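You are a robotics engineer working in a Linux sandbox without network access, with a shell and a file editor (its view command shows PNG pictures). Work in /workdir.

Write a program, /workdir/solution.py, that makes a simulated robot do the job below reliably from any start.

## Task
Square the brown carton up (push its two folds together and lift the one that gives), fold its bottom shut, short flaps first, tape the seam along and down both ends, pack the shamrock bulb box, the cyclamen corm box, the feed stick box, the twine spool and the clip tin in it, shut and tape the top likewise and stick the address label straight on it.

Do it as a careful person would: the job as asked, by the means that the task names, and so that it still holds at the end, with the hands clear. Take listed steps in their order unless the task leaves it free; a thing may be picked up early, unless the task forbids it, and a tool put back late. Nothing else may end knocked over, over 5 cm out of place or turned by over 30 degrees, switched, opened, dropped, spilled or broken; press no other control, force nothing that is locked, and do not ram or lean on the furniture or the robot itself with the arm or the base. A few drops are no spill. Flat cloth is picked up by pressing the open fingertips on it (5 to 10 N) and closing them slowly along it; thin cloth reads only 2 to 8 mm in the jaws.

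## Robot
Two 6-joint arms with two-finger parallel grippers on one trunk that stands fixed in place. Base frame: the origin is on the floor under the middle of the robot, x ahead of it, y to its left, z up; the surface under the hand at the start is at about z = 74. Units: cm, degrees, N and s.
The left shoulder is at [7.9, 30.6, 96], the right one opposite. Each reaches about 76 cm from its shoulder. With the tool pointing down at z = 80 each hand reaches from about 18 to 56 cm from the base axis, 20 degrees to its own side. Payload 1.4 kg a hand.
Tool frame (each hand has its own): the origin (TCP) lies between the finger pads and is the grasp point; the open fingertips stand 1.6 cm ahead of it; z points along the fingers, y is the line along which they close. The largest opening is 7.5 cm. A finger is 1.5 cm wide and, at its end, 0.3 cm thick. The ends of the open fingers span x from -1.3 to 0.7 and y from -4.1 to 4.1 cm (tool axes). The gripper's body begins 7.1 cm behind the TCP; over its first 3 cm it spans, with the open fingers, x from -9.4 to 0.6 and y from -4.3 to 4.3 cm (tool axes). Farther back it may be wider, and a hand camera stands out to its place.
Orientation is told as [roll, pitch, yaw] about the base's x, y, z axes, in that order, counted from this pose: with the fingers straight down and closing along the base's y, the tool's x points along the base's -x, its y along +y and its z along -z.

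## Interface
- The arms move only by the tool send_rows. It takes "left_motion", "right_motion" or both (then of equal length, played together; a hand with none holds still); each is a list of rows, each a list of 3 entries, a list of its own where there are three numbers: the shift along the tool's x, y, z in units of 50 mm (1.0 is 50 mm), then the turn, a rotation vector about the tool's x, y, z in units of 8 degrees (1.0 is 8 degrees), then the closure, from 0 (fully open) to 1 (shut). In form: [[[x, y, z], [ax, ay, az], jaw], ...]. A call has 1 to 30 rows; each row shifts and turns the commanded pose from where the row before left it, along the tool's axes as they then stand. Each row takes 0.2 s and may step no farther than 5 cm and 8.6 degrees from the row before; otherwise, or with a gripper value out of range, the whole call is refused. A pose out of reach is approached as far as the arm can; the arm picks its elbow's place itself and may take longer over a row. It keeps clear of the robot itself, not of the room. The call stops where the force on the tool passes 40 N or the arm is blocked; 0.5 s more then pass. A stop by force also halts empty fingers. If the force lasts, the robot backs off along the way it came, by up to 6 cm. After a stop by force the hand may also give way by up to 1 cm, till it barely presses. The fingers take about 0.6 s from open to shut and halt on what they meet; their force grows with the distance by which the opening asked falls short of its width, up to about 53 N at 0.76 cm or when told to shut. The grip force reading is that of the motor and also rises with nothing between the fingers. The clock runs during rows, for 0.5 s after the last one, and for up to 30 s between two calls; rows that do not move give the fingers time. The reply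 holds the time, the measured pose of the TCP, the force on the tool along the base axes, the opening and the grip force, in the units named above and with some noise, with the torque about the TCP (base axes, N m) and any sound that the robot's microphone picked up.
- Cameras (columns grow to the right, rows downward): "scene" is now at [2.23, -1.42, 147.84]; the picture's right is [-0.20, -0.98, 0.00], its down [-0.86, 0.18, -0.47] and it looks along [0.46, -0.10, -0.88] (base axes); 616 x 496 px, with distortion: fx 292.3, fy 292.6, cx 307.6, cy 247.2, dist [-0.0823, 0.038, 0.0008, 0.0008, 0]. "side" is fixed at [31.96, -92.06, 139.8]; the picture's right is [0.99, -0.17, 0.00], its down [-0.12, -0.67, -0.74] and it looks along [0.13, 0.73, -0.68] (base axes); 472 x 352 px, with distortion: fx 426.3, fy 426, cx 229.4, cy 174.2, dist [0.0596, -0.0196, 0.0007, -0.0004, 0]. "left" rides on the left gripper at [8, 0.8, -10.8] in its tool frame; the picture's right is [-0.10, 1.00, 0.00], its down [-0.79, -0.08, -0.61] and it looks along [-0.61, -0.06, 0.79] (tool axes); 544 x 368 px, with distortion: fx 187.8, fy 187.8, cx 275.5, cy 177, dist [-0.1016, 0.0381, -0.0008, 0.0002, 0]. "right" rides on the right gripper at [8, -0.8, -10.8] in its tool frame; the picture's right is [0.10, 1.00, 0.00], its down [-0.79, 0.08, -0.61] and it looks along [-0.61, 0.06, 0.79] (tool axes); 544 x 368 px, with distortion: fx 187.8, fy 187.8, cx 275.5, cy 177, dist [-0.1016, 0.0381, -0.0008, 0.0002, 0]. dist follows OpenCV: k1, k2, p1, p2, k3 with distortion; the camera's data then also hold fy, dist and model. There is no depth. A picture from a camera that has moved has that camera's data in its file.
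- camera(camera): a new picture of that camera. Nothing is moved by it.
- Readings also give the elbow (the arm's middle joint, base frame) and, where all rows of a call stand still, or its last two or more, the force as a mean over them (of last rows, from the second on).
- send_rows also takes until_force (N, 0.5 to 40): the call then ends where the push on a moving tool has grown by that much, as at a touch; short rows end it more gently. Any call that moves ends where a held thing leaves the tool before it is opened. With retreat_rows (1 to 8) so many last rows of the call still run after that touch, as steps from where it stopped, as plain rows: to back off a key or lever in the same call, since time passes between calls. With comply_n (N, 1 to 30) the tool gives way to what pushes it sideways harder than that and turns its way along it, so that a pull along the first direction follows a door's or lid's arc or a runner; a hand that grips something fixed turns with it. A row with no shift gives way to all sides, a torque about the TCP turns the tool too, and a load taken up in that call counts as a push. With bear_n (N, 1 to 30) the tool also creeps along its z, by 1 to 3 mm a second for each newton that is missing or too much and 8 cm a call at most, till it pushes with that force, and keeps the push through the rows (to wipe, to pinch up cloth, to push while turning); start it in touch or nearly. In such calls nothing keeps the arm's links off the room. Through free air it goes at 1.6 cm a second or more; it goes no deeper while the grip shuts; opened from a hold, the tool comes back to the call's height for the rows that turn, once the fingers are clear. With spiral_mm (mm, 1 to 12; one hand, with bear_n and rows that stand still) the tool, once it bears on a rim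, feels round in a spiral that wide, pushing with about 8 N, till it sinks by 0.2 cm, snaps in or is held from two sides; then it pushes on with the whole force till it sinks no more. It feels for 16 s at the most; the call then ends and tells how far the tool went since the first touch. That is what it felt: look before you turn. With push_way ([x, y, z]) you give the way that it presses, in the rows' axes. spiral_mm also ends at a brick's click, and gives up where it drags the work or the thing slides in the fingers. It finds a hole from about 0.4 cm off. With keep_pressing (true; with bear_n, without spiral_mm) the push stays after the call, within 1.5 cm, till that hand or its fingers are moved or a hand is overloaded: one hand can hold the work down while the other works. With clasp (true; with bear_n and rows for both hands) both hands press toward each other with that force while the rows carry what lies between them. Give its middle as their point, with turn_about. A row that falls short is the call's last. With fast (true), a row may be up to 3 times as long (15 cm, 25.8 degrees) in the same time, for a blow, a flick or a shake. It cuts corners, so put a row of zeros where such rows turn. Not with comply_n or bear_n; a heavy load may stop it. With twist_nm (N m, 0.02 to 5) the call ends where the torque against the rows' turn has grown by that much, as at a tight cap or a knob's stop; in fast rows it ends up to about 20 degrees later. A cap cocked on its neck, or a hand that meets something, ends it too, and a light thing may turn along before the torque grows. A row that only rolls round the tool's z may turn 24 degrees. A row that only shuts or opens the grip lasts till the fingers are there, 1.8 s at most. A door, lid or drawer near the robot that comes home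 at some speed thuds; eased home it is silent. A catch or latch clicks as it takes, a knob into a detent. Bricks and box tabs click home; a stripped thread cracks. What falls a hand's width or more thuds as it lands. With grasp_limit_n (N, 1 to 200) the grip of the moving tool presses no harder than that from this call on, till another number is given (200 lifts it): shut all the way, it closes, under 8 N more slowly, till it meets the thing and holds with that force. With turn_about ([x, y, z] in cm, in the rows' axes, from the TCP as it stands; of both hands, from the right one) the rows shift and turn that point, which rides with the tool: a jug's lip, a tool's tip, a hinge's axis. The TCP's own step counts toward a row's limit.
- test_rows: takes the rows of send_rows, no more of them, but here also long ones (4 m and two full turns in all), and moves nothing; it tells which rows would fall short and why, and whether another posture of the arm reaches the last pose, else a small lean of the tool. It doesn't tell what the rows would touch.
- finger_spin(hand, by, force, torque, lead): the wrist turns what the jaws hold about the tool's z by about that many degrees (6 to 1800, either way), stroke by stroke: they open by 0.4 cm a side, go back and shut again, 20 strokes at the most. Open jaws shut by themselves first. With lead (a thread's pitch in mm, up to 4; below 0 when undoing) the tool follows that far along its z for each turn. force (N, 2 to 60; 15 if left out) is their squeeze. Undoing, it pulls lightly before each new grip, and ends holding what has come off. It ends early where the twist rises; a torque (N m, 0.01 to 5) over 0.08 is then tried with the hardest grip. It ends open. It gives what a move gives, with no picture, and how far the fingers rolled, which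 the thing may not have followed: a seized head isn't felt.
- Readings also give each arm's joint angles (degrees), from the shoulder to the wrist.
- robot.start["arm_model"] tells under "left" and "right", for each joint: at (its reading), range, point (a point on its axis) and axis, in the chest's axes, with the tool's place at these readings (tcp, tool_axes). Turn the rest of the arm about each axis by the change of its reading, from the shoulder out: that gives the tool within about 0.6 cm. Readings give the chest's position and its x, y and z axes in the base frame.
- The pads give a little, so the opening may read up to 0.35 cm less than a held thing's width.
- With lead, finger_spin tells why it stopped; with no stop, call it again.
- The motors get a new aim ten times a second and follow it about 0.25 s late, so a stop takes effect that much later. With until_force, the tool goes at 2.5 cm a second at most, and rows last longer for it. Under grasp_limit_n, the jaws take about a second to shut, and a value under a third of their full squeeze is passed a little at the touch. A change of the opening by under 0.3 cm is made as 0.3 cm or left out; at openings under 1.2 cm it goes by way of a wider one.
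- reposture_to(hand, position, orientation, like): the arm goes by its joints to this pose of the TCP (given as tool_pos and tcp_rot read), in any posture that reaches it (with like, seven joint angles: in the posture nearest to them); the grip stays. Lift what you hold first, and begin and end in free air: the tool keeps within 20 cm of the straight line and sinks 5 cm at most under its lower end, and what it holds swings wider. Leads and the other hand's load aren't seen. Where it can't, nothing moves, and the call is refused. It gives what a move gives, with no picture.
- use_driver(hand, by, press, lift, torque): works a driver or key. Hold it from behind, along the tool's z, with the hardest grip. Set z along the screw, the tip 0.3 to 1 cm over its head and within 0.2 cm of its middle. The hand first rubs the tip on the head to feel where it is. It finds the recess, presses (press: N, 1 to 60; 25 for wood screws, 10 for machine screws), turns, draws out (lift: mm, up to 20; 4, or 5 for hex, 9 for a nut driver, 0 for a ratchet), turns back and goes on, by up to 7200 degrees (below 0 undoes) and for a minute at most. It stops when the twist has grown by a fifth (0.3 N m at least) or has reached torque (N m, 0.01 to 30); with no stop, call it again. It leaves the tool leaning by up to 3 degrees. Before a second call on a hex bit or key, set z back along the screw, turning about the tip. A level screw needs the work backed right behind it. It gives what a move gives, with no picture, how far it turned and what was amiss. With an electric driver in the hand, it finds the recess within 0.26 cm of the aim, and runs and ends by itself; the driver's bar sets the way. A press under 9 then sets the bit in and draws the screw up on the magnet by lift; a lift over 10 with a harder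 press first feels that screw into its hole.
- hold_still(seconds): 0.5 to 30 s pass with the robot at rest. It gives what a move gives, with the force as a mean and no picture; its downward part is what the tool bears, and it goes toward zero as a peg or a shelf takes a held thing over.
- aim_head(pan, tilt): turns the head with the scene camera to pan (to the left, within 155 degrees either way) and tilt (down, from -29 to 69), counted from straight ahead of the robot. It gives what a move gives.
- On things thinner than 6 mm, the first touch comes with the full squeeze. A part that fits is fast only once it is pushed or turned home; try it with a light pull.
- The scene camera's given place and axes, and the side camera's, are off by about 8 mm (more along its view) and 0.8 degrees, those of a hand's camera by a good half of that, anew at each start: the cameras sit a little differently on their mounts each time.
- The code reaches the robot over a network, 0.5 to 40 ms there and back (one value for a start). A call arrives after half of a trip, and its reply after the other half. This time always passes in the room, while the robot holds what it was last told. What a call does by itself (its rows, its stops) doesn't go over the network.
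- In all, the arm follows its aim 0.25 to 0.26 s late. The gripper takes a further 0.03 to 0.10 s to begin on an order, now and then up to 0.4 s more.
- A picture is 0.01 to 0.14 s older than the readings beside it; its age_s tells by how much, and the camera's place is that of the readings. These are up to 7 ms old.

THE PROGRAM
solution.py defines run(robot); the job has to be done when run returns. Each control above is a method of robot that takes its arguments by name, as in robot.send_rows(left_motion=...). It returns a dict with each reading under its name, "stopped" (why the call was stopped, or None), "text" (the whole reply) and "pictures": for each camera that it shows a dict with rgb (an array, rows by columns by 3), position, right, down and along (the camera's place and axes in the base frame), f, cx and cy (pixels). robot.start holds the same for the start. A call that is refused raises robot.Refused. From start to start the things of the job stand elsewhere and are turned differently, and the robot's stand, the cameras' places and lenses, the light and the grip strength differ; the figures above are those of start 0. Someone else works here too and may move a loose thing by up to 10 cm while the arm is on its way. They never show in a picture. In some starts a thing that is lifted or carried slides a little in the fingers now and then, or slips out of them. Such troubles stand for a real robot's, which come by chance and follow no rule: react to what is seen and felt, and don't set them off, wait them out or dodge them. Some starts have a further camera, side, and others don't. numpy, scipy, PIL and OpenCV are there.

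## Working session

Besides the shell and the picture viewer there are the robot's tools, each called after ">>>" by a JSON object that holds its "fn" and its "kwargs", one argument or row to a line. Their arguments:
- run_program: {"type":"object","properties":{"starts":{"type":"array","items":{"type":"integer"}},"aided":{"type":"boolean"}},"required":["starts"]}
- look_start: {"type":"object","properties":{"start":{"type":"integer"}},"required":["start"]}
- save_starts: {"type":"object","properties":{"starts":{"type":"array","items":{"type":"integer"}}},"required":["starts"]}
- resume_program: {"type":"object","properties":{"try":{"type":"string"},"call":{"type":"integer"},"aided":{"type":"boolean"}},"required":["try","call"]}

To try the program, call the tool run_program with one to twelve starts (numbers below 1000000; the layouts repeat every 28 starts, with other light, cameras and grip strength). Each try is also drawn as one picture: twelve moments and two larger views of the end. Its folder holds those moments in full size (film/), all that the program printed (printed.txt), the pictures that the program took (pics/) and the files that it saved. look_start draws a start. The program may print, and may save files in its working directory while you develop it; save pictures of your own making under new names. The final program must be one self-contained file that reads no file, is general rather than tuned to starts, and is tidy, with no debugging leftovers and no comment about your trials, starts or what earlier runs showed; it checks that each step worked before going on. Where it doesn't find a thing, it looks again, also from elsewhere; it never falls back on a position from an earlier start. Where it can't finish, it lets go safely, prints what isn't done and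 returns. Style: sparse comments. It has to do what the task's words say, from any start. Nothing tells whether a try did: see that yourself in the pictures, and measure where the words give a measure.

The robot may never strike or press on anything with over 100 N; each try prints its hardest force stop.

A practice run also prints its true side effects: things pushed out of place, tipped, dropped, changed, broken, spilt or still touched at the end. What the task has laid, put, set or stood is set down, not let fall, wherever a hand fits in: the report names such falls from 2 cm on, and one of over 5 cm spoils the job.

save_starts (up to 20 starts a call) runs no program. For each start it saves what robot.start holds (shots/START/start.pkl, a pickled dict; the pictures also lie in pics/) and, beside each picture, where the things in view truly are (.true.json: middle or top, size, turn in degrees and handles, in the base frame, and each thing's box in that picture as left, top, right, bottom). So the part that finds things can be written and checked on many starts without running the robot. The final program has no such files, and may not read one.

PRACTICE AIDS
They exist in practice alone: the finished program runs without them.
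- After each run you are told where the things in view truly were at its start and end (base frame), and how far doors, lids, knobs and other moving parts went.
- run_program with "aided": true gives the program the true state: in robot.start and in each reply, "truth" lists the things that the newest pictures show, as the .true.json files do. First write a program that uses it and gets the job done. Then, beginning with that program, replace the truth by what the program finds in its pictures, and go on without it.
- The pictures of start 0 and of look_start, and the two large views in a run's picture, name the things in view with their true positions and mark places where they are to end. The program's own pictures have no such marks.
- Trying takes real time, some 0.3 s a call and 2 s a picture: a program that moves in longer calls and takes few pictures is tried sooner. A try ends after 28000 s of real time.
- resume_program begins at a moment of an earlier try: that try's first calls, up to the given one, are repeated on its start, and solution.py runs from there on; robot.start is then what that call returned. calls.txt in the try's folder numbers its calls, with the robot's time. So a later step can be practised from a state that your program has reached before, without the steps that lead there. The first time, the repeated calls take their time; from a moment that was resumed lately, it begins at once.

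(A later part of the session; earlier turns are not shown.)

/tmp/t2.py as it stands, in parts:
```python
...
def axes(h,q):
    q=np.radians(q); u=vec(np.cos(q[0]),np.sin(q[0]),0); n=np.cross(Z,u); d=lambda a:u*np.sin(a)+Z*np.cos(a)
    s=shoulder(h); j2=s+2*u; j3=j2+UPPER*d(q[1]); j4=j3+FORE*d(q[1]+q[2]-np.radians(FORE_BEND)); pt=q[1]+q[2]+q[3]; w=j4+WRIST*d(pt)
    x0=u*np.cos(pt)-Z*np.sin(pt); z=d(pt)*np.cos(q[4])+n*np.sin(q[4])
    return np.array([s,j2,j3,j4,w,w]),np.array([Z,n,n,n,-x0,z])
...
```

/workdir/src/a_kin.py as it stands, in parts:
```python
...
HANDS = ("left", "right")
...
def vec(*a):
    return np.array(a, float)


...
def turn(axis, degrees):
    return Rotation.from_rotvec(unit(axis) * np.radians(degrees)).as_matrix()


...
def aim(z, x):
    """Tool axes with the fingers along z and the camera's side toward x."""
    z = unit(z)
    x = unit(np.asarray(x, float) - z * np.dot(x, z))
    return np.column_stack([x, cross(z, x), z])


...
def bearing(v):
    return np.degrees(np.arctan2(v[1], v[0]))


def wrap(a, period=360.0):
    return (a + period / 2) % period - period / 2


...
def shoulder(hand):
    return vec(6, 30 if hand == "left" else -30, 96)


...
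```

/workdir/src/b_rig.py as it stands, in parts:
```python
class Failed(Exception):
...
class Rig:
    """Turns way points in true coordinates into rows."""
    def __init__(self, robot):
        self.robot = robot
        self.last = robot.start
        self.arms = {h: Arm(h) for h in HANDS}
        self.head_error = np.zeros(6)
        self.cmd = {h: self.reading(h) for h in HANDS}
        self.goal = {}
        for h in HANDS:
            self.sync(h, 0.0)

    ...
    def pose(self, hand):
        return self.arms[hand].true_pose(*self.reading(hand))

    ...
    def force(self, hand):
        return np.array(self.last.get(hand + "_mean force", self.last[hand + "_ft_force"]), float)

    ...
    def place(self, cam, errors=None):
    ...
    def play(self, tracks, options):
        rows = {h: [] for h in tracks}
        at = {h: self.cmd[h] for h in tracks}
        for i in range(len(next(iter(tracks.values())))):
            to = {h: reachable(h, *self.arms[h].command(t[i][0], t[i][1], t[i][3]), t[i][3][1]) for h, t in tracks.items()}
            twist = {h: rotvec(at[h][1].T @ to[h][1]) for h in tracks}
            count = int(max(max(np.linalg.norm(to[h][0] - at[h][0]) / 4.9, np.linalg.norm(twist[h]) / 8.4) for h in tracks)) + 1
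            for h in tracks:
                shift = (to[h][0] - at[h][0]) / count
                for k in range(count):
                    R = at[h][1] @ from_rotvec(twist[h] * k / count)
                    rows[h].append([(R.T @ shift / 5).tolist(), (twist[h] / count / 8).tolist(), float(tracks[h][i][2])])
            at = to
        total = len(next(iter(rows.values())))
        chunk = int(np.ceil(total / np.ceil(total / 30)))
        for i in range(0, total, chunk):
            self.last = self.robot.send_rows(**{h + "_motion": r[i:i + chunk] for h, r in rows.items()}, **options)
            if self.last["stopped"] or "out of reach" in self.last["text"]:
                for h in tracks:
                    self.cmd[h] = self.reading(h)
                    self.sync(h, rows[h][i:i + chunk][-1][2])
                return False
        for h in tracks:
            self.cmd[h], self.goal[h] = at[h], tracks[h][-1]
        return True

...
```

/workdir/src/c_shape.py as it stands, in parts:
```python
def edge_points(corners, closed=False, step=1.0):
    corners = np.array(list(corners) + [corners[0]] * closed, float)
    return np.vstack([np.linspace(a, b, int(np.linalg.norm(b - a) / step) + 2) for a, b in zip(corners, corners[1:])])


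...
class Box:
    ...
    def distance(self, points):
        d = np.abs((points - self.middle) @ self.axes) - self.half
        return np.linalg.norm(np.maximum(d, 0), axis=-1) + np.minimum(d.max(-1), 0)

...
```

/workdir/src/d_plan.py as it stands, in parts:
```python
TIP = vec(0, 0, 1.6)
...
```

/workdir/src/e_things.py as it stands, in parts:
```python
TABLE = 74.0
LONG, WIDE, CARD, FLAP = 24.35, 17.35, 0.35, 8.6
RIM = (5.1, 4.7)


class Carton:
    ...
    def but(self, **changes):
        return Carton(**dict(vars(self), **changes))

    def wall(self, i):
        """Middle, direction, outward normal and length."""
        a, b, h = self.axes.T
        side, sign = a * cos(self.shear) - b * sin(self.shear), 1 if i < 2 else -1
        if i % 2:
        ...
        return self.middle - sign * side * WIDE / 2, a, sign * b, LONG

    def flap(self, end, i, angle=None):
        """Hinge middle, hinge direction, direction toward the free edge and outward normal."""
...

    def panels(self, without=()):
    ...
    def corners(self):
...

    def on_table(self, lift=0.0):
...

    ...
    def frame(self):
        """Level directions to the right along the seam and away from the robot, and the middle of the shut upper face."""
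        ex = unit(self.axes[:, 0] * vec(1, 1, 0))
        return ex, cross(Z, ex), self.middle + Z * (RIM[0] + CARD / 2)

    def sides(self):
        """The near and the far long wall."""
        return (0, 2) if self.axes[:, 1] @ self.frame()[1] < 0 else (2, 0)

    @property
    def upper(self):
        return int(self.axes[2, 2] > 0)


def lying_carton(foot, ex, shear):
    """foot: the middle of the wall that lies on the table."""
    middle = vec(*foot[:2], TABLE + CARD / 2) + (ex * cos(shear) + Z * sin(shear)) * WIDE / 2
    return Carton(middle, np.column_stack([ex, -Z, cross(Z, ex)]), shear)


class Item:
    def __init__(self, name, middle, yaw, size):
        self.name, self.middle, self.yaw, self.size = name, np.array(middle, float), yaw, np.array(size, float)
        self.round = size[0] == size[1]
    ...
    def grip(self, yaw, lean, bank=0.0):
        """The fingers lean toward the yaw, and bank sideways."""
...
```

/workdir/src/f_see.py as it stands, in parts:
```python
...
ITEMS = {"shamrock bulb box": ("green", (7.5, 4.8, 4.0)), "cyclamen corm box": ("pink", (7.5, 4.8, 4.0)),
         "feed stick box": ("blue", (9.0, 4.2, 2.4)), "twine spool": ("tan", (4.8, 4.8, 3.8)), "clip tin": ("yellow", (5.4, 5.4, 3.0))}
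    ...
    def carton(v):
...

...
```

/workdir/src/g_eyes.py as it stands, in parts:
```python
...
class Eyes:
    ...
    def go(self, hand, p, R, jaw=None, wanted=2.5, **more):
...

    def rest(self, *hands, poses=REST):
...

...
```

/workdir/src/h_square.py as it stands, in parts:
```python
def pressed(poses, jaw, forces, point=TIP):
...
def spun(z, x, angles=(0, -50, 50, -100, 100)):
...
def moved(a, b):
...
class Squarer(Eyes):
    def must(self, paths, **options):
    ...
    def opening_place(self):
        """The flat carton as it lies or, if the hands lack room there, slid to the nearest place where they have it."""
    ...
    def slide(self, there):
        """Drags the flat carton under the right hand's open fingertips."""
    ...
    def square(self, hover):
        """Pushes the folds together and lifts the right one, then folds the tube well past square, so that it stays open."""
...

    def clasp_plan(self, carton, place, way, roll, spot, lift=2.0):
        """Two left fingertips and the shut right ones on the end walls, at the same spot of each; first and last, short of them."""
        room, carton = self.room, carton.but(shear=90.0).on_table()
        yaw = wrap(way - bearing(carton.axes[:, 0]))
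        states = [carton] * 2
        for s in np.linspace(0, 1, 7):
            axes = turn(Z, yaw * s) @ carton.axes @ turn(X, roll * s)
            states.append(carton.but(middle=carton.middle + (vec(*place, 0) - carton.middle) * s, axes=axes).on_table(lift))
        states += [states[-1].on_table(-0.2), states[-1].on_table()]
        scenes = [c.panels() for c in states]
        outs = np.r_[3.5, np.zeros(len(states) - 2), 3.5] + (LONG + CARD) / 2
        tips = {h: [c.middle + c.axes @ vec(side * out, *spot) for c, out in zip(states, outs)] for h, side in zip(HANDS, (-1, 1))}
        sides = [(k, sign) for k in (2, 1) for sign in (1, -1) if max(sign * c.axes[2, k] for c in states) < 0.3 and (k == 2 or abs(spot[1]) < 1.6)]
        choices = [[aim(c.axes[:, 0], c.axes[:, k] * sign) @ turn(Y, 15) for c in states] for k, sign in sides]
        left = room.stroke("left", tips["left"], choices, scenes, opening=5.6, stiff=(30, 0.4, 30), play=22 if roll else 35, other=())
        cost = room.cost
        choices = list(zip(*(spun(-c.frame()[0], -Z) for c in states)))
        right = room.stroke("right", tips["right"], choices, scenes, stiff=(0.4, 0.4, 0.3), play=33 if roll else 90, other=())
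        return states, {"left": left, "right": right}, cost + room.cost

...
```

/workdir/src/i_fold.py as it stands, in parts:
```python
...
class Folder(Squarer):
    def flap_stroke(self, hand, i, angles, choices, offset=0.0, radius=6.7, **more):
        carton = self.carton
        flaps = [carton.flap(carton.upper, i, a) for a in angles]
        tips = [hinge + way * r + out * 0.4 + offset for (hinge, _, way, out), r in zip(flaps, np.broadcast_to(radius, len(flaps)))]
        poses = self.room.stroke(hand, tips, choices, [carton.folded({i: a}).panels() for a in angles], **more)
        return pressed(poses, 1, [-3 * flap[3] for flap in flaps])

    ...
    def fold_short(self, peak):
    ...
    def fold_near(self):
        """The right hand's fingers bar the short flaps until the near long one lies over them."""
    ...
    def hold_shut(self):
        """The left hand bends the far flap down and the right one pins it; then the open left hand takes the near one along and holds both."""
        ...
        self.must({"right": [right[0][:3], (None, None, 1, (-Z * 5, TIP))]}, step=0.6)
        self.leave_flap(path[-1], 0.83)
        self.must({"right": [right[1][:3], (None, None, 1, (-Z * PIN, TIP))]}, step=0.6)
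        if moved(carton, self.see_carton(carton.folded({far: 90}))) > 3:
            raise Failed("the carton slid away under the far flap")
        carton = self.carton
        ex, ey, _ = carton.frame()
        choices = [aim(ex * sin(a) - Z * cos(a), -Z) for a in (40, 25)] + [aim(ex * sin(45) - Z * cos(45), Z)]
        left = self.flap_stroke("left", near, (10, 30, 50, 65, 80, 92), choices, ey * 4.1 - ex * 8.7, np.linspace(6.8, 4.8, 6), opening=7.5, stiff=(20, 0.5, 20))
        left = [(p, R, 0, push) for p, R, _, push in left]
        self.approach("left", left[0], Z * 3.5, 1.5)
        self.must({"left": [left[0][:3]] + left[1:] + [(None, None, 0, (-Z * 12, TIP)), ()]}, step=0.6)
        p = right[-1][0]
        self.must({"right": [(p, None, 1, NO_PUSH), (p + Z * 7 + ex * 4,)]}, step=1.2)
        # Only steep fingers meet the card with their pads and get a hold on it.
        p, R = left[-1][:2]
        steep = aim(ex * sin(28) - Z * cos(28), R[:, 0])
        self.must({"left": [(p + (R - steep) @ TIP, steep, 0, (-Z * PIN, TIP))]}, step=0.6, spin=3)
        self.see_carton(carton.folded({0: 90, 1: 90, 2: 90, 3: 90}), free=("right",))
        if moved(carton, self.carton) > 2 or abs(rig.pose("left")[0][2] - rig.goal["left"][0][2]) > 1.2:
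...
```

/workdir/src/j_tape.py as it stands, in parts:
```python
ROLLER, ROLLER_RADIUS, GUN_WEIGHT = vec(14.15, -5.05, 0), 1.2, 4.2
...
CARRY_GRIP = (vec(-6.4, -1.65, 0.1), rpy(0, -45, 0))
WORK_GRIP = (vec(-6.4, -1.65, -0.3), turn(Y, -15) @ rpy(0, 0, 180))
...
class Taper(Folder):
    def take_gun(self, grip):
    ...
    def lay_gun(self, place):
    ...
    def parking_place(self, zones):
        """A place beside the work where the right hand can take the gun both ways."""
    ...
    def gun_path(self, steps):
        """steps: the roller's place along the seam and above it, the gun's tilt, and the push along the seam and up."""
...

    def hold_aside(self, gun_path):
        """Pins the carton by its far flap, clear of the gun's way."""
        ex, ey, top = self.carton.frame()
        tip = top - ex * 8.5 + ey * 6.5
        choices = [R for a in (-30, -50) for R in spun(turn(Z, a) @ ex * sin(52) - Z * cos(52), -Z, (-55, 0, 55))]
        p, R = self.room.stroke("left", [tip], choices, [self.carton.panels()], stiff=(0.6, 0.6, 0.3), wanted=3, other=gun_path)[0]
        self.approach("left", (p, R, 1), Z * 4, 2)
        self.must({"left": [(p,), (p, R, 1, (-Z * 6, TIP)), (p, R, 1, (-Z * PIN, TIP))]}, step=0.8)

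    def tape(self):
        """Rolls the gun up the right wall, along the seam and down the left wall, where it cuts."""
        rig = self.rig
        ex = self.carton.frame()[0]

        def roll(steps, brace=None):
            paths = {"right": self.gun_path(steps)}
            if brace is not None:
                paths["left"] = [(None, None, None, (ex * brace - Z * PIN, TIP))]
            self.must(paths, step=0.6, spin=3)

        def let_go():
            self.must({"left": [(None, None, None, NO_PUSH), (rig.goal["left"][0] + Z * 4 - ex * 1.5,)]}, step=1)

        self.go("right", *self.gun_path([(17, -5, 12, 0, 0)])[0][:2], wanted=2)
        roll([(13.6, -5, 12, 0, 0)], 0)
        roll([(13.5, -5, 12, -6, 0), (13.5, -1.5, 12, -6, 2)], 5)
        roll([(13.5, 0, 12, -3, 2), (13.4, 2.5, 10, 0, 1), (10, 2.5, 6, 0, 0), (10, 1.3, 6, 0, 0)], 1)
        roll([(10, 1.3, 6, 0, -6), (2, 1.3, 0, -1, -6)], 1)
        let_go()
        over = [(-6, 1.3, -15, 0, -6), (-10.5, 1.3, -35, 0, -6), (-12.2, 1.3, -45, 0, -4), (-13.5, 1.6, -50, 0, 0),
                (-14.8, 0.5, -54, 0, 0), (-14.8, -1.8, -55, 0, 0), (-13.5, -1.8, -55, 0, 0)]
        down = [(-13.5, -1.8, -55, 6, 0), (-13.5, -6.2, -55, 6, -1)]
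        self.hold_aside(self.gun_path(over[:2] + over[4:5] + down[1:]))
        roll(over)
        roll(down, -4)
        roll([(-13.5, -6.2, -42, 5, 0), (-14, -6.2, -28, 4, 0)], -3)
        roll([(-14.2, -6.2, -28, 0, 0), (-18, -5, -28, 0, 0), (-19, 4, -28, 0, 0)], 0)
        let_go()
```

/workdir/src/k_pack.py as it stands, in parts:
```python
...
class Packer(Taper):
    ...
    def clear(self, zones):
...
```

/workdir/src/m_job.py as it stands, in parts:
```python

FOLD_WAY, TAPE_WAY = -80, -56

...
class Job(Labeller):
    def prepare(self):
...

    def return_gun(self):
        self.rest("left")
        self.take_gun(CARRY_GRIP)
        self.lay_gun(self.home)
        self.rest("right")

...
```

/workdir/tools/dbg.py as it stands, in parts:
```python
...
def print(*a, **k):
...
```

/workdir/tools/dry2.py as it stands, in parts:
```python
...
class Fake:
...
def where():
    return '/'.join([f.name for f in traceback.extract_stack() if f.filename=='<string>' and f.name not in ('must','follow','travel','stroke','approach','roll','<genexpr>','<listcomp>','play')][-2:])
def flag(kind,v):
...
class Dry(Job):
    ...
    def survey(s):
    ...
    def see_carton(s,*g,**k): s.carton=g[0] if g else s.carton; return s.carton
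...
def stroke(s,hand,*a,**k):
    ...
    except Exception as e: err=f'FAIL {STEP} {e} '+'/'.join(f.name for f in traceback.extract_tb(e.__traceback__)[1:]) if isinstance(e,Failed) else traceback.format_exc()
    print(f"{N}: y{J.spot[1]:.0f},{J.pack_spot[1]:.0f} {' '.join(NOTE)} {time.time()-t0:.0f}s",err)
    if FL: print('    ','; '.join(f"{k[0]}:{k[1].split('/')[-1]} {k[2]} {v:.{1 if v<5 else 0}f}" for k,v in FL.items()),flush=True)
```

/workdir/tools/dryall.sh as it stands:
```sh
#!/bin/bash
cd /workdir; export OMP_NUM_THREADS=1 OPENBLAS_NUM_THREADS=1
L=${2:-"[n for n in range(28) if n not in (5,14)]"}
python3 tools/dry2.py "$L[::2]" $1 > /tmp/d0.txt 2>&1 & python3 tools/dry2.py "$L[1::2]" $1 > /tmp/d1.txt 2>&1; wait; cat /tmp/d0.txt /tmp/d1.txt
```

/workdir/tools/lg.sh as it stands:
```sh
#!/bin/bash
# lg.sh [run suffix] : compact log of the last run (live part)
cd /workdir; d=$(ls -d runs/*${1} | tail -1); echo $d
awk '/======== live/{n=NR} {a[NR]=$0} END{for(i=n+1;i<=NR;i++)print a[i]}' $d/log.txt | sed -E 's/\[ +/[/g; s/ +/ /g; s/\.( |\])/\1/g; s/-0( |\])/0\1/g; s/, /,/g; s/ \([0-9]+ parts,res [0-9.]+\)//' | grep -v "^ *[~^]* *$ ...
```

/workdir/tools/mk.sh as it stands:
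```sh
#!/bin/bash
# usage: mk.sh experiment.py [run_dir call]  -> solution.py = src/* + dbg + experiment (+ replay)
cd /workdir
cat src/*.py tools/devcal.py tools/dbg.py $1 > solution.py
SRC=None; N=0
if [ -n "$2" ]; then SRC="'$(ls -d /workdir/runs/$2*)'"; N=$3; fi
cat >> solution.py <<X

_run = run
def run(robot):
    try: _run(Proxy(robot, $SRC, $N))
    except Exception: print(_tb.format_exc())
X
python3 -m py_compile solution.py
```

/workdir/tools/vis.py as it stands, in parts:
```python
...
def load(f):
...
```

```bash
cd /workdir; cat tools/dry_more.py; timeout 500 python3 - <<'E'
import sys
sys.argv=['x','[]']
exec(open('/workdir/tools/dry2.py').read())
for N in range(28):
    fake=Fake(pickle.load(open(f'/workdir/shots/{N}/start.pkl','rb'))); J=Dry(fake); FL={}; NOTE=[]; STEP=0
    J.prepare()
    print(N,'table',J.table,'spot',J.spot,'pack',J.pack_spot,'feeder',J.feeder.round(0),'flat',J.carton.wall(0)[0][:2].round(0),round(bearing(J.carton.axes[:,0])),'gun',J.gun.round(0),'park',J.parking.round(0))
E
```

```text
import warnings; warnings.simplefilter('ignore')
_path=Room.path
def path(s,hand,q0,q1,gap,wanted):
    try: return _path(s,hand,q0,q1,gap,wanted)
    except Failed:
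        for q in (q0,q1):
            p,R=chain(hand,q)[2:]; pts=np.vstack([*hand_points(7.5*(1-J.rig.goal[hand][2]))])@R.T+p
            near=sorted((b.distance(pts).min().round(1),k) for k,b in list(s.boxes.items())+[(f'c{i}',b) for i,b in enumerate(J.carton.panels())])[:2]
            print('   path',hand,q.round(),p.round(),round(gap(q),1),[(float(a),b) for a,b in near])
        raise
Room.path=path

def slide(s,there): NOTE.append(f"slide{(there.middle-s.carton.middle)[:2].round()}{bearing(there.axes[:,0])-bearing(s.carton.axes[:,0]):.0f}"); Job.slide(s,there)
Dry.slide=slide

def drag(s,item):
    r=Job.drag(s,item); NOTE.append(f"drag-{item.name[:2]}{(s.items[item.name].middle-item.middle)[:2].round()}" if r else f"nodrag-{item.name[:2]}"); return r
Dry.drag=drag

def DBG(*a): NOTE.append(str(np.round(a,1)))

_cp=Job.clasp_plan
def cp(s,*a):
    r=_cp(s,*a)
    if r[2]>12 and V:
        for p,R in r[1]['left']: print(p.round(1),R[:,2],solve_arm('left',p,R)[0].round(),s.room.gap('left',p,R,5.6,other=()).round(1))
    return r
Dry.clasp_plan=cp
def _ot(s,flat,left,right,hover):
    s.must({"left":[left],"right":[(right[0][0]+flat.axes[:,0]*3,)]+right[1:]}); s.must({"right":[(right[3][0]+flat.axes[:,0]*4,right[3][1],1,NO_PUSH)]}); NOTE.append(f"[r{to_rpy(right[0][1])[2]:.0f} l{to_rpy(left[1])[2]:.0f}]")
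Dry.crack=_ot
0 table [30. 25.] spot [ 43.5 -26. ] pack [ 41. -26.] feeder [ 63.  -5. -11.] flat [ 42. -27.] -89 gun [ 48. -70.  11.] park [  46.  -69. -112.]
1 table [25. 45.] spot [ 43.5 -17. ] pack [ 41. -17.] feeder [55. 17. 23.] flat [ 46. -10.] -107 gun [ 54. -45.  -4.] park [  52.  -59. -100.]
2 table [35. 30.] spot [ 46. -20.] pack [ 42. -20.] feeder [ 68.  -2. -23.] flat [ 52. -22.] -97 gun [ 61. -69. -14.] park [  51.  -63. -106.]
3 table [35. 35.] spot [ 46. -19.] pack [ 42. -19.] feeder [65.  4.  5.] flat [ 52. -16.] -88 gun [ 58. -59.  12.] park [  52.  -63. -100.]
4 table [30. 45.] spot [ 43.5 -17. ] pack [ 41. -17.] feeder [59. 14.  0.] flat [50. -6.] -90 gun [ 50. -49.  10.] park [  52.  -59. -100.]
5 table [30. 45.] spot [ 43.5 -17. ] pack [ 41. -17.] feeder [59. 14.  0.] flat [50. -6.] -90 gun [ 50. -49.  10.] park [  52.  -59. -100.]
6 table [25. 25.] spot [ 43.5 -28. ] pack [ 41. -28.] feeder [58. -3.  5.] flat [ 35. -27.] -71 gun [ 54. -66.  29.] park [  46.  -71. -112.]
7 table [35. 35.] spot [ 46. -19.] pack [ 42. -19.] feeder [64.  4.  0.] flat [ 54. -16.] -90 gun [ 60. -60.  10.] park [  52.  -63. -100.]
8 table [30. 40.] spot [ 43.5 -17. ] pack [ 41. -17.] feeder [60.  9. -5.] flat [ 48. -16.] -67 gun [ 60. -53.  29.] park [  52.  -59. -100.]
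9 table [25. 35.] spot [ 43.5 -17. ] pack [ 41. -22.] feeder [53.  9. -8.] flat [ 37. -19.] -73 gun [ 50. -55.   7.] park [  47.  -67. -106.]
10 table [25. 30.] spot [ 43.5 -26. ] pack [ 41. -32.] feeder [54. -1.  6.] flat [ 46. -24.] -115 gun [ 32. -65. -15.] park [  41.  -74. -118.]
11 table [30. 35.] spot [ 43.5 -17. ] pack [ 41. -24.] feeder [53.  8.  6.] flat [ 47. -20.] -79 gun [ 60. -61.  21.] park [  51.  -65. -106.]
12 table [35. 30.] spot [ 46. -20.] pack [ 42. -20.] feeder [62.  4.  3.] flat [ 49. -25.] -89 gun [ 55. -67.  11.] park [  51.  -63. -106.]
13 table [30. 25.] spot [ 43.5 -31. ] pack [ 41. -31.] feeder [59. -6.  0.] flat [ 55. -28.] -100 gun [ 50. -69.  10.] park [  41.  -74. -118.]
14 table [30. 45.] spot [ 43.5 -17. ] pack [ 41. -17.] feeder [59. 14.  0.] flat [50. -6.] -90 gun [ 50. -49.  10.] park [  52.  -59. -100.]
15 table [30. 40.] spot [ 43.5 -17. ] pack [ 41. -17.] feeder [58.  9.  0.] flat [ 52. -14.] -112 gun [ 41. -56. -12.] park [  52.  -59. -100.]
16 table [25. 35.] spot [ 43.5 -21. ] pack [ 41. -27.] feeder [54.  4.  0.] flat [ 44. -16.] -90 gun [ 50. -60.  10.] park [  46.  -69. -112.]
17 table [25. 30.] spot [ 43.5 -26. ] pack [ 41. -26.] feeder [56. -1. -2.] flat [ 37. -25.] -65 gun [ 60. -62.  29.] park [  46.  -69. -112.]
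18 table [35. 40.] spot [ 46. -18.] pack [ 42. -18.] feeder [62.  6.  9.] flat [ 54. -18.] -76 gun [ 60. -58.  24.] park [  52.  -63. -100.]
19 table [30. 40.] spot [ 43.5 -17. ] pack [ 41. -17.] feeder [64.  8. -4.] flat [ 50. -15.] -109 gun [ 40. -57.  -9.] park [  52.  -59. -100.]
20 table [25. 25.] spot [ 43.5 -32. ] pack [ 41. -37.] feeder [55. -7. -4.] flat [ 44. -32.] -67 gun [ 47. -73.  29.] park [  41.  -74. -118.]
21 table [30. 35.] spot [ 43.5 -17. ] pack [ 41. -17.] feeder [61.  6. -7.] flat [ 54. -17.] -111 gun [ 44. -59. -11.] park [  52.  -59. -100.]
22 table [25. 30.] spot [ 43.5 -26. ] pack [ 41. -32.] feeder [54. -1.  0.] flat [ 44. -22.] -90 gun [ 50. -64.  10.] park [  41.  -74. -118.]
23 table [25. 45.] spot [ 43.5 -17. ] pack [ 41. -17.] feeder [ 56.  13. -15.] flat [40. -8.] -71 gun [ 49. -53.  29.] park [  52.  -59. -100.]
24 table [20. 35.] spot [ 43.5 -24. ] pack [ 41. -29.] feeder [ 53.   3. -22.] flat [ 40. -21.] -92 gun [ 44. -64.   8.] park [  46.  -71. -112.]
25 table [30. 35.] spot [ 43.5 -20. ] pack [ 41. -20.] feeder [ 55.   5. -11.] flat [ 50. -24.] -70 gun [ 60. -63.  29.] park [  52.  -63. -100.]
26 table [25. 40.] spot [ 43.5 -17. ] pack [ 41. -22.] feeder [54.  9.  0.] flat [ 44. -12.] -90 gun [ 50. -54.  10.] park [  52.  -63. -100.]
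27 table [35. 35.] spot [ 46. -20.] pack [ 42. -20.] feeder [60.  4. -2.] flat [ 50. -14.] -89 gun [ 55. -57.  11.] park [  51.  -63. -106.]
```

```bash
cd /workdir; cp -r src old/src10; cat tools/heard.py; python3 - <<'E'
import re
def sub(f,a,b,n=1):
    s=open(f).read(); assert a in s,(f,a); open(f,'w').write(s.replace(a,b) if n==0 else s.replace(a,b,n))
# sounds
sub('src/b_rig.py','''        self.head_error = np.zeros(6)
        self.cmd''','''        self.head_error = np.zeros(6)
        self.heard = ""
        self.cmd''')
sub('src/b_rig.py','''            if self.last["stopped"] or "out''','''            self.heard += self.last.get("heard", "")
            if self.last["stopped"] or "out''')
# stance
sub('src/e_things.py','''    @property
    def upper(self):
        return int(self.axes[2, 2] > 0)
''','''    @property
    def upper(self):
        return int(self.axes[2, 2] > 0)

    @property
    def stance(self):
        return round(self.axes[2, 2])

    def rolled(self, angle):
        return self.but(axes=self.axes @ turn(X, angle)).on_table()

    def at(self, place, way):
        return self.but(middle=vec(*place[:2], self.middle[2]), axes=turn(Z, way - bearing(self.axes[:, 0])) @ self.axes)
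''')
sub('src/e_things.py','RIM = (5.1, 4.7)\n','RIM = (5.1, 4.7)\nBOTTOM_UP, LYING, UPRIGHT = -1, 0, 1\n')
s=open('src/h_square.py').read()
i=s.index('    def clasp_plan')
s=s[:i]+'''    def clasp_plan(self, place, way, roll, lift):
        """Two left fingertips and the shut right ones on the end walls, at the same spot of each; first and last, short of them."""
        room, carton = self.room, self.carton.but(shear=90.0).on_table()
        start = bearing(carton.axes[:, 0])
        states = [carton] * 2
        for s in np.linspace(0, 1, 7):
            states.append(carton.rolled(roll * s).at(carton.middle + (vec(*place, 0) - carton.middle) * s, start + wrap(way - start) * s).on_table(lift))
        states += [states[-1].on_table(-0.2), states[-1].on_table()]
        ups = np.round(carton.axes[2] + states[-1].axes[2])
        spot = (2.6 * ups[1], 2.3 if ups[2] == 1 else 0.5 * ups[2]) if roll else (0.5 * ups[1], 0.15 * ups[2])
        scenes = [c.panels() for c in states]
        outs = np.r_[3.5, np.zeros(len(states) - 2), 3.5] + (LONG + CARD) / 2
        tips = {h: [c.middle + c.axes @ vec(side * out, *spot) for c, out in zip(states, outs)] for h, side in zip(HANDS, (-1, 1))}
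        sides = [(k, sign) for k in (2, 1) for sign in (1, -1) if max(sign * c.axes[2, k] for c in states) < 0.3 and (k == 2 or abs(spot[1]) < 1.6)]
        choices = [[aim(c.axes[:, 0], c.axes[:, k] * sign) @ turn(Y, 15) for c in states] for k, sign in sides]
        left = room.stroke("left", tips["left"], choices, scenes, opening=5.6, stiff=(30, 0.4, 30), play=22 if roll else 35, other=())
        choices = list(zip(*(spun(-c.frame()[0], -Z) for c in states)))
        right = room.stroke("right", tips["right"], choices, scenes, stiff=(0.4, 0.4, 0.3), play=33 if roll else 90, other=())
        return states, {"left": left, "right": right}

    def carry(self, place, way, roll=0, lift=1.2):
        """Takes the carton between both hands, rolls it about its seam and sets it down at a place, with the seam a given way."""
        rig = self.rig
        for _ in range(3):
            states, poses = self.clasp_plan(place, way, roll, lift)
            squeeze = np.array([c.axes[:, 0] for c in states[1:-1]]) * 9
            paths = {"left": pressed(poses["left"][1:-1], 0.25, squeeze), "right": pressed(poses["right"][1:-1], 1, -squeeze)}
            for h in HANDS:
                self.go(h, *poses[h][0], paths[h][0][2])
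            if moved(self.carton, self.see_carton(free=HANDS)) < 1:
                break
        self.must({h: [paths[h][0][:3]] for h in HANDS}, step=0.7)
        self.must({h: [(None, None, None, (paths[h][0][3][0] * k / 5, TIP)) for k in range(1, 6)] for h in HANDS})
        for first, last in ((1, 4), (4, 6), (6, 8)):
            self.must({h: paths[h][first:last] for h in HANDS}, step=1.0, spin=4)
            tips = [p + R @ TIP for p, R in map(rig.pose, HANDS)]
            if (tips[1] - tips[0]) @ states[last].axes[:, 0] < LONG - 3:
                print("The carton has slipped from the hands.")
                break
        else:
            self.must({h: paths[h][-1:] for h in HANDS}, step=0.5)
            last = len(states) - 1
        self.must({h: [(None, None, None, (rig.goal[h][3][0] * k / 4, TIP)) for k in (3, 2, 1, 0)] for h in HANDS})
        self.must({h: [(rig.goal[h][0] + states[last].axes[:, 0] * side * 3.5 + Z * 0.2,)] for h, side in zip(HANDS, (-1, 1))}, step=0.8)
        ends = (states[-1], states[0]) if roll else states[-1:]
        self.see_carton(*(c.at(states[last].middle, bearing(states[last].axes[:, 0])) for c in ends), free=HANDS)

    def bring(self, place, way, within=2.0):
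        """Shifts the carton to a place; it is lifted only while it stands on open flaps."""
        for _ in range(4):
            if moved(self.carton, self.carton.at(place, way)) < within:
                return
            self.carry(place, way, 0, 1.2 * (self.carton.stance == BOTTOM_UP))
        raise Failed("the carton did not come to its place")
'''
open('src/h_square.py','w').write(s)

sub('src/i_fold.py','offset=0.0, radius=6.7, **more):','offset=0.0, radius=6.7, force=(3, 0), **more):')
sub('src/i_fold.py','[-3 * flap[3] for flap in flaps]','[force[1] * way - force[0] * out for _, _, way, out in flaps]')
sub('src/i_fold.py','np.linspace(6.8, 4.8, 6), opening','np.linspace(6.8, 4.8, 6), (5, 2), opening')
sub('src/i_fold.py','[(None, None, 0, (-Z * 12, TIP)), ()]','[(None, None, 0, (ey * 3 - Z * 12, TIP)), ()]')

sub('src/j_tape.py','''    def hold_aside(''','''    def roller_height(self):
        p, R = self.rig.pose("right")
        return (p + R @ self.grip[1].T @ (ROLLER - self.grip[0]) - self.carton.frame()[2])[2]

    def hold_aside(''')
sub('src/j_tape.py','''        over = [(-6, 1.3, -15, 0, -6), (-10.5, 1.3, -35, 0, -6), (-12.2, 1.3, -45, 0, -4), (-13.5, 1.6, -50, 0, 0),
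                (-14.8, 0.5, -54, 0, 0), (-14.8, -1.8, -55, 0, 0), (-13.5, -1.8, -55, 0, 0)]
        down = [(-13.5, -1.8, -55, 6, 0), (-13.5, -6.2, -55, 6, -1)]
        self.hold_aside(self.gun_path(over[:2] + over[4:5] + down[1:]))
        roll(over)
        roll(down, -4)
''','''        along = [(-6, 1.3, -15, 0, -6), (-10.5, 1.3, -35, 0, -6), (-12.2, 1.3, -45, 0, -4)]
        down = [(-13.5, -1.8, -55, 0, 0), (-13.5, -1.8, -55, 6, 0), (-13.5, -6.2, -55, 6, -1)]
        self.hold_aside(self.gun_path(along[:2] + [(-14.8, 0.5, -54, 0, 0)] + down[2:]))
        roll(along)
        for more in (0, 1.2, 2.4):
            roll([(-13.5 - more, 1.6, -50, -1, 0), (-14.8 - more, 0.5, -54, -1, 0), (-14.8 - more, -1.8, -55, 0, 0)])
            if self.roller_height() < 0:
                break
        roll(down[:1])
        roll(down[1:], -4)
''')

s=open('src/m_job.py').read()
i=s.index('FOLD_WAY, TAPE_WAY'); j=s.index('    def return_gun')
s=s[:i]+'''FOLD_WAY = -80


def zone(spot, way, s, t, length, width):
    axes = turn(Z, way)
    return Box(vec(*spot[:2], TABLE) + axes @ vec(s, t, 0), axes, (length, width, 60))


def tape_way(spot):
    """The gun has to pass the left arm, so the seam points nearly at that shoulder."""
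    return bearing(vec(*spot, 0) - shoulder("left")) + np.interp(spot[1], (-32, -24), (1, 4))


def roll_way(spot):
    """Both hands can stand square to the end walls."""
    return -92 + 0.9 * min(spot[1] + 19, 0)


def work_zones(spot):
    return [zone(spot, way, 0, 0, 24.7, 18) for way in (FOLD_WAY, tape_way(spot))]


def roll_zones(spot):
    return [zone(spot, roll_way(spot), 0, 0, 24.7, 27.6)]


def packing_zones(spot):
    """The upright carton is low, and so is the left hand that clasps it."""
    return [zone(spot, way, *size) for way in (FOLD_WAY, roll_way(spot)) for size in ((0, 0, 24.7, 18), (-18, 0, 13, 8))]


class Job(Labeller):
    def prepare(self):
        self.survey()
        boxes, front = self.room.boxes, self.table[0]
        points = np.vstack([edge_points(boxes[key].corners()[[0, 2, 6, 4]], True) for key in ("feeder", "feeder label")])

        def beside_feeder(x, zones):
            return next(vec(x, y) for y in np.arange(-17, -90, -1) if min(z.distance(points).min() for z in zones((x, y))) > 3.5)

        self.roll_spot = beside_feeder(max(44, front + 17), roll_zones)
        self.spot = beside_feeder(max(43.5, front + 10), work_zones)
        if self.spot[1] < -24:
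            self.spot = beside_feeder(max(41, front + 10), work_zones)
        self.pack_spot = beside_feeder(max(41, front + 8), packing_zones)
        self.zones = roll_zones(self.roll_spot) + work_zones(self.spot) + packing_zones(self.pack_spot)
        self.parking = self.parking_place(self.zones + [boxes["poster"]])

    def open_up(self):
        for attempt in range(9):
            flat = self.opening_place()
            foot, way = flat.wall(0)[0], bearing(flat.axes[:, 0])
            self.clear(self.zones + [zone(foot, way, -12, -3, 14, 11), zone(foot, way, 8.5, 0, 40, 26), zone(self.pack_spot, FOLD_WAY, -21, -2.7, 18, 5)])
            if flat is not self.carton:
                self.slide(flat)
            elif self.square((0.5, 0.62, 0.38)[attempt % 3]):
                return
        raise Failed("the carton does not open")

    def stand(self, stance):
        """Rolls the carton a quarter turn at a time, well away from the table's edge."""
        for _ in range(5):
            if self.carton.stance == stance:
                return
            self.bring(self.roll_spot, roll_way(self.roll_spot), 3)
            roll = max((90, -90), key=lambda a: self.carton.rolled(a).axes[:, 2] @ (Z * stance + X * 0.5))
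            spot = self.pack_spot + (2, 0) if self.carton.rolled(roll).stance == UPRIGHT else self.roll_spot
            self.carry(spot, roll_way(spot), roll, 2)
        raise Failed("the carton was not turned")

    def fold_bottom(self):
        self.stand(BOTTOM_UP)
        self.bring(self.spot, FOLD_WAY)
        self.fold_short(130)
        self.fold_near()

    def fetch_gun(self):
        self.rest("left")
        self.take_gun(CARRY_GRIP)
        self.home = self.gun
        self.lay_gun(self.parking)

    def tape_seam(self):
        self.bring(self.spot, tape_way(self.spot), 1.5)
        self.hold_shut()
        self.take_gun(WORK_GRIP)
        self.tape()
        self.lay_gun(self.parking)
        self.see_carton(free=HANDS)

    def turn_over(self):
        self.stand(UPRIGHT)
        self.bring(self.pack_spot, FOLD_WAY)

    def fold_top(self):
        self.bring(self.pack_spot, FOLD_WAY, 3)
        self.fold_short(126)
        self.fold_near()

'''+s[j:]
open('src/m_job.py','w').write(s)
s=open('tools/dry_more.py').read()
i=s.index('_cp=Job'); j=s.index('def _ot')
s=s[:i]+s[j:]+'''
def _st(s,near,angles,free=()): return s.see_carton(lying_carton(near.wall(0)[0],near.axes[:,0],angles[0]))
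Dry.roller_height=lambda s:-1
'''
open('tools/dry_more.py','w').write(s)
sub('tools/dry2.py','y{J.spot[1]:.0f},{J.pack_spot[1]:.0f}','r{J.roll_spot} s{J.spot} p{J.pack_spot}')
E
cat tools/guns.txt 2>/dev/null | head -30; time python3 tools/dry2.py "[4]"
```

```text
exec(open('/workdir/tools/vis.py').read())
SK=("_tool_pos","_tcp_rot","_ft_force","_torque","_opening","_gripper_force","_joint angles","_elbow","chest ","head pan","clock","joints allow","mean force","stops so far")
run=sys.argv[1]; first=int(sys.argv[2]) if len(sys.argv)>2 else 0
for i,r in enumerate(records(run)):
    if r[0] in('send_rows','hold_still') and i>first:
        e=[l for l in r[2]['text'].split('\n') if l and not any(s in l for s in SK)]
        if e: print(i,'; '.join(e)[:150],end=' | ')
print()
4: r[ 47. -17.] s[ 43.5 -17. ] p[ 41. -17.]  1s Traceback (most recent call last):
  File "/workdir/tools/dry2.py", line 66, in <module>
    for STEP,(name,f) in enumerate(J.steps()[:upto]): f(); NOTE+=['|'] if STEP==1 else []
                                                      ~^^
  File "<string>", line 55, in open_up
  File "<string>", line 171, in clear
  File "<string>", line 164, in shift_one
  File "/workdir/tools/dry2.py", line 41, in relay
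    Job.relay(s,item,*a); NOTE.append(f"{item.name[:2]}>{s.items[item.name].middle[0]:.0f},{s.items[item.name].middle[1]:.0f}")
    ~~~~~~~~~^^^^^^^^^^^
  File "<string>", line 118, in relay
  File "<string>", line 35, in pick
  File "<string>", line 90, in look_again
  File "<string>", line 116, in see_item
  File "<string>", line 97, in hidden
  File "<string>", line 206, in covered
AttributeError: 'NoneType' object has no attribute 'rgb'

real	0m2.063s
user	0m1.985s
sys	0m0.085s
```

```bash
cd /workdir; cat >> tools/dry_more.py <<'E'
def _la(s,hand,name,see,near): s.width=ITEMS[name][1][1] if name in ITEMS else 2.3
Dry.look_again=_la
Dry.see_tube=_st
_tf=Job.take_flap
def _take_flap(s,pose): s.width=0.35; _tf(s,pose)
Dry.take_flap=_take_flap
_carry=Job.carry
def _c(s,place,way,roll=0,lift=1.2):
    s.width=0; _carry(s,place,way,roll,lift); NOTE.append('R' if roll else 'd')
Dry.carry=_c
def _stand_see(s,*g,**k):
    s.carton=g[0] if g else s.carton; return s.carton
_pose=Rig.pose
Rig.pose=lambda s,h: tuple(s.goal[h][:2]) if h in s.goal and not isinstance(s.goal[h],tuple) and s.last is not s.robot.start else _pose(s,h)
E
time python3 tools/dry2.py "[4]"
```

```text
4: r[ 47. -17.] s[ 43.5 -17. ] p[ 41. -17.] cl>34,18 [r-61 l50] | d R d d d R R d fe>36,4 sh>36,4 cy>36,6 tw>34,4 d 53s 
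     4:hold_shut reachr 7; 4:go reachr 11; 5:go hitl feeder 0.5; 5:carry hitl feeder 0.5; 8:hold_shut reachr 7; 8:go reachr 6
real	0m53.540s
user	0m52.643s
sys	0m0.287s
```

```bash
cd /workdir; sed -i "s/{k\[1\].split('\/')\[-1\]}/{k[1]}/" tools/dry2.py; sed -i "s/'must','follow','travel','stroke','approach','roll',/'must','follow','travel','stroke','approach','roll','go',/" tools/dry2.py; tools/mk.sh exp/job.py; (time tools/dryall.sh 99 "[4,0,2,13,20,10]") 2>&1 | cut -c1-420
```

```text
4: r[ 47. -17.] s[ 43.5 -17. ] p[ 41. -17.] cl>34,18 [r-61 l50] | d R d d d R R d fe>36,4 sh>36,4 cy>36,6 tw>34,4 d 61s 
     4:tape_seam/hold_shut reachr 7; 4:tape_seam/take_gun reachr 11; 5:_c/carry hitl feeder 0.5; 8:tape_seam/hold_shut reachr 7; 8:tape_seam/take_gun reachr 6
2: r[ 52. -24.] s[ 45. -17.] p[ 43. -17.] cy>44,16 tw>56,1 [r-67 l58] | d R d d d R R d fe>42,6 sh>42,6 cl>39,4 d 52s 
     4:tape_seam/hold_shut reachr 5; 4:tape_seam/take_gun reachr 5; 5:carry/clasp_plan costl 13; 5:_c/carry hitl feeder l 1.5; 5:_c/carry hitl cyclamen 1.6; 8:tape_seam/hold_shut reachr 6; 8:tape_seam/take_gun reachr 5
20: r[ 44. -28.] s[ 41. -28.] p[ 41. -39.] sh>29,-2 cy>29,11 slide[-3. -1.]-23 [r-60 l50] | d R d d d R R d drag-cl[-4.  3.] cl>29,-16 d 77s 
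     1:squaring_cost/cracking costr 35; 2:_c/carry hitl feeder l 0.7; 4:tape_seam/hold_shut reachr 9; 4:tape_seam/take_gun reachr 8; 5:carry/clasp_plan costl 30; 5:_c/carry hitl feeder 2.4; 5:_c/carry hitl feeder l 2.7; 6:pack/pick hitr gun hand 0.9; 8:tape_seam/hold_shut reachr 8; 8:tape_seam/take_gun reachr 7
0: r[ 47. -25.] s[ 43.5 -17. ] p[ 41. -17.] tw>34,18 3s FAIL 1 no place was found to set the feed stick box open_up/clear/shift_one/relay/relay
13: r[ 47. -27.] s[ 41. -17.] p[ 41. -24.] tw>34,14 sh>42,18 slide[-8.  0.]0 [r-70 l55] | d R d d d R R d cl>34,-4 fe>36,-2 drag-cy[-12.  -0.] cy>36,-2 d 85s 
     1:squaring_cost/bracing costl 65; 1:squaring_cost/cracking costr 21; 4:tape_seam/hold_shut reachr 9; 4:tape_seam/take_gun reachr 8; 5:carry/clasp_plan costl 14; 5:_c/carry hitl feeder 1.5; 5:_c/carry hitl feeder l 1.6; 5:_c/carry hitl clip tin 1.7; 8:tape_seam/hold_shut reachr 8; 8:tape_seam/take_gun reachr 7; 10:label/take_label costl 24
10: r[ 44. -23.] s[ 43.5 -24. ] p[ 41. -34.] cl>36,4 sh>29,24 nodrag-cy fe>44,14 nodrag-cy fe>44,14 nodrag-cy fe>44,14 nodrag-cy fe>44,14 nodrag-cy fe>44,14 nodrag-cy fe>44,14 nodrag-cy fe>44,14 nodrag-cy fe>44,14 nodrag-cy fe>44,14 nodrag-cy fe>44,14 21s FAIL 1 the work place could not be cleared open_up/clear
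     1:squaring_cost/bracing costl 116

real	3m10.426s
user	4m44.885s
sys	0m0.974s
```

>>> {"fn": "run_program", "kwargs": {
  "starts": [4],
  "aided": true
}}

```text
start 4: the program ran to its end; ended at 265 s after 103 calls; force stops 0; side effects: none; picture: runs/084_start4/film.png
truly, at the start (base frame, cm): brown carton middle [49.5, -6.5, 74.2], turned -90.0 degrees; shamrock bulb box middle [50.2, 33.1, 76.0], turned 86.0 degrees; brown carton inside top [45.0, -6.5, 82.8], turned -90.0 degrees; cyclamen corm box middle [58.4, 27.0, 76.0], turned 121.0 degrees; feed stick box middle [41.2, 25.3, 75.2], turned 130.0 degrees; twine spool middle [69.4, 27.5, 75.9], turned 145.0 degrees; clip tin middle [39.6, 13.8, 75.5], turned -174.0 degrees; address label middle [59.0, 14.0, 81.5], turned -90.0 degrees; brown carton front bottom flap middle [40.1, -6.5, 74.2], turned to 0.0 degrees (shut 90.0, open 0.0); brown carton left bottom flap middle [40.5, -3.0, 74.9], turned to 0.0 degrees (shut 90.0, open 0.0); brown carton back bottom flap middle [40.1, -23.5, 75.2], turned to 0.0 degrees (shut 90.0, open 0.0); brown carton left wall middle [49.5, -3.0, 74.9], turned to 2.0 degrees (shut 90.0, open 0.0); brown carton right bottom flap middle [40.5, -27.0, 74.5], turned to -0.0 degrees (shut 90.0, open 0.0); brown carton back wall middle [49.5, -23.5, 75.2], turned to 178.0 degrees (shut 90.0, open 0.0); spider plantlet middle [49.9, 73.3, 79.8], turned 90.0 degrees; brown carton right wall middle [49.5, -27.0, 74.5], turned to 2.0 degrees (shut 90.0, open 0.0)
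truly, at the end (base frame, cm): brown carton middle [47.6, -9.7, 74.2], turned -89.0 degrees; shamrock bulb box middle [50.2, 33.1, 76.0], turned 86.0 degrees; brown carton inside top [43.1, -9.8, 82.8], turned -89.0 degrees; cyclamen corm box middle [58.4, 27.0, 76.0], turned 121.0 degrees; feed stick box middle [41.2, 25.3, 75.2], turned 130.0 degrees; twine spool middle [69.4, 27.5, 75.9], turned 145.0 degrees; clip tin middle [33.6, 18.4, 75.5], turned 6.0 degrees; address label middle [59.0, 14.0, 81.5], turned -90.0 degrees; brown carton right bottom flap middle [38.7, -25.8, 81.9], turned to -0.0 degrees (shut 90.0, open 0.0); red tape gun middle [50.4, -49.1, 76.9], turned 10.0 degrees; brown carton back bottom flap middle [38.3, -17.5, 89.7], turned to 0.0 degrees (shut 90.0, open 0.0); brown carton right wall middle [47.7, -25.7, 81.9], turned to 63.3 degrees (shut 90.0, open 0.0); spider plantlet middle [49.9, 73.3, 79.8], turned 90.0 degrees; brown carton back wall middle [47.6, -17.4, 89.7], turned to 116.7 degrees (shut 90.0, open 0.0)
truly, parts that move: brown carton front bottom flap turns from 90 (shut) to 0 (open) degrees: 0 at the start, 0 to 0.5 on the way, 0.5 at the end; brown carton left bottom flap turns from 90 (shut) to 0 (open) degrees: 0 at the start, 0 to 0 on the way, 0 at the end; brown carton back bottom flap turns from 90 (shut) to 0 (open) degrees: 0 at the start, 0 to 0 on the way, 0 at the end; brown carton left wall turns from 90 (shut) to 0 (open) degrees: 2 at the start, 2 to 112 on the way, 63.3 at the end; brown carton right bottom flap turns from 90 (shut) to 0 (open) degrees: -0 at the start, -0 to -0 on the way, -0 at the end; brown carton back wall turns from 90 (shut) to 0 (open) degrees: 178 at the start, 45 to 178 on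 the way, 116.7 at the end; brown carton right wall turns from 90 (shut) to 0 (open) degrees: 2 at the start, 2 to 135 on the way, 63.3 at the end; brown carton left top flap turns from 90 (shut) to 0 (open) degrees: 0 at the start, 0 to 1.4 on the way, 1.3 at the end
```

```bash
cd /workdir; W=190 tools/lg.sh | grep -v " go<" | tail -48
```

```text
#64 153s crack<square | r p[45.2 -38.9 75.1] e[-0.4 -0.1 -0.3] a2 F[-2 -1 5] o0.0
#65 155s crack<square | r p[45.6 -39 75.4] e[0 -0.1 -0.2] a0 F[3 -2 -3] o0.0
#66 156s crack<square | r p[45.5 -38.5 75.4] e[-0.1 0 -0.3] a0 F[1 0 -2] o0.0
#67 157s crack<square | r p[45.6 -38.2 75.5] e[0 -0.1 -0.3] a0 F[1 -1 -2] o0.0
#68 158s crack<square | r p[45.6 -37.7 75.6] e[-0.1 -0.1 -0.3] a0 F[1 -1 -1] o0.0
#69 160s crack<square | r p[45.6 -35.7 75.8] e[-0.1 0.2 -0.1] a1 F[0 -4 0] o0.0
#70 164s crack<square | l p[45.4 7.3 75.4] e[-0.3 -0.3 0.1] a1 F[-1 20 4] o0.0 | r p[45.3 -34.9 75.8] e[-0.3 0.9 0 ] a2 F[0 -18 2] o0.0
#72 173s crack<square | l p[45.6 7.8 75.2] e[-0.1 0.1 -0.1] a1 F[1 4 3] o0.0 | r p[45.7 -24.5 91.3] e[0 0.5 0.2] a2 F[2 -5 6] o0.0
#73 177s crack<square | l p[45.6 7.9 75.2] e[-0.1 0.2 -0.1] a1 F[-1 5 5] o0.0 | r p[45.7 -34.2 82.7] e[0 -0.1 0.1] a1 F[-1 1 1] o0.0
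#74 178s crack<square | r p[45.8 -38.2 82.8] e[0.1 0 0.2] a1 F[-3 3 1] o0.0
#75 SEE see_tube<square carton [49.1 -13.3 77 ] way -89.8 shear 19 fits 0.75/0.03 0.62/0.04
 carton [49.2 -13.2 77 ] moved[0.1 0 0 ] turned[0 -1 0] shear 18 flaps [[0,0,0,0],[0,0,0,0]]
#77 184s raise_tube<square | r p[46.5 -37.1 80.7] e[0.1 0 0.4] a1 F[1 0 1] o0.0
#78 186s raise_tube<square | r p[46.2 -34.2 80.2] e[-0.2 0.3 -0.1] a2 F[-4 -1 2] o0.0
#81 201s raise_tube<square | l p[44.3 -2.8 78.5] e[-1.2 -1.7 1 ] a5 F[-1 2 -1] o0.0 | r p[46.1 -25.7 90 ] e[-0.3 1.5 -2.3] a4 F[0 -1 0] o0.0
#82 203s raise_tube<square | l p[45.6 1.9 81.4] e[0 0 -0.1] a0 F[1 0 -1] o0.0
#85 216s raise_tube<square | r p[46 -15.3 86.4] e[-0.4 -1 -0.5] a3 F[-2 -4 3] o0.0
#87 224s raise_tube<square | r p[46.5 -27.1 92 ] e[0.1 0.1 -0.3] a0 F[3 2 0] o0.0
#88 228s raise_tube<square | r p[46.7 -35 99.7] e[0.3 -0.1 -0.1] a0 F[-4 -1 -3] o0.0
#89 SEE see_tube<square carton [49.2 -13.7 82.9] way -87.9 shear 89 fits 0.73/0.06 0.66/0.06 0.10/0.83
 carton [49.2 -13.5 82.8] moved[-0.1 0.2 0 ] turned[0 0 0] shear 88 flaps [[0,0,0,0],[0,0,0,0]]
=== STEP 2 folding the bottom at call 89 clock 228 cpu 9
#93 SEE carry<bring carton [49.2 -13.7 82.9] way -87.6 shear 89 fits 0.72/0.06
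 carton [49.1 -13.5 82.9] moved[-0.1 0.2 0 ] turned[0 0 0] shear 88 flaps [[0,0,0,0],[0,0,0,1]]
#94 246s carry<bring | l p[48.5 0.4 84.5] e[-0.2 0.2 0.2] a0 F[-1 0 0] o5.63 | r p[49.9 -27.9 84.7] e[0.3 -0.3 0.1] a1 F[3 -3 -1] o0.0
#95 248s carry<bring | l p[47.6 -1.5 84.9] e[-1.1 -1.6 0.7] a3 F[-1 2 0] o5.63 | r p[49.2 -25.8 84.2] e[-0.4 1.8 -0.3] a3 F[1 -2 -1] o0.0
#96 249s carry<bring | l p[47 -2.7 85.6] e[-1.1 -1.8 1.3] a5 F[2 0 -2] o5.63 | r p[47.7 -26.6 83.7] e[-0.7 2.1 -0.7] a4 F[0 -1 -2] o0.0
The carton has slipped from the hands.
#97 250s carry<bring | l p[48 -1.1 84.9] e[-0.2 -0.2 0.6] a2 F[-3 1 1] o5.63 | r p[48.4 -28.7 84 ] e[0.1 -0.1 -0.5] a1 F[-3 1 0] o0.0
#98 252s carry<bring | l p[48 2.6 84.3] e[-0.1 0 -0.2] a1 F[0 0 0] o5.63 | r p[48.7 -32.1 84.9] e[0.3 0 0.3] a1 F[3 0 -2] o0.0
Traceback (most recent call last):
 File "solution.py",line 2156,in run
 try: _run(Proxy(robot,None,0))
 File "solution.py",line 2151,in run
 step()
 File "solution.py",line 1875,in fold_bottom
 self.stand(BOTTOM_UP)
 File "solution.py",line 1868,in stand
 self.bring(self.roll_spot,roll_way(self.roll_spot),3)
 File "solution.py",line 1336,in bring
 self.carry(place,way,0,1.2 * (self.carton.stance == BOTTOM_UP))
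 File "solution.py",line 1329,in carry
 self.see_carton(*(c.at(states[last].middle,bearing(states[last].axes[:,0])) for c in ends),free=HANDS)
 File "solution.py",line 2109,in _w
 r=old(self,*a,**k); after(self,r,*a,**k); return r
 File "solution.py",line 1103,in see_carton
 raise Failed("the carton does not stand as it should")
<run_path>.Failed: the carton does not stand as it should
```

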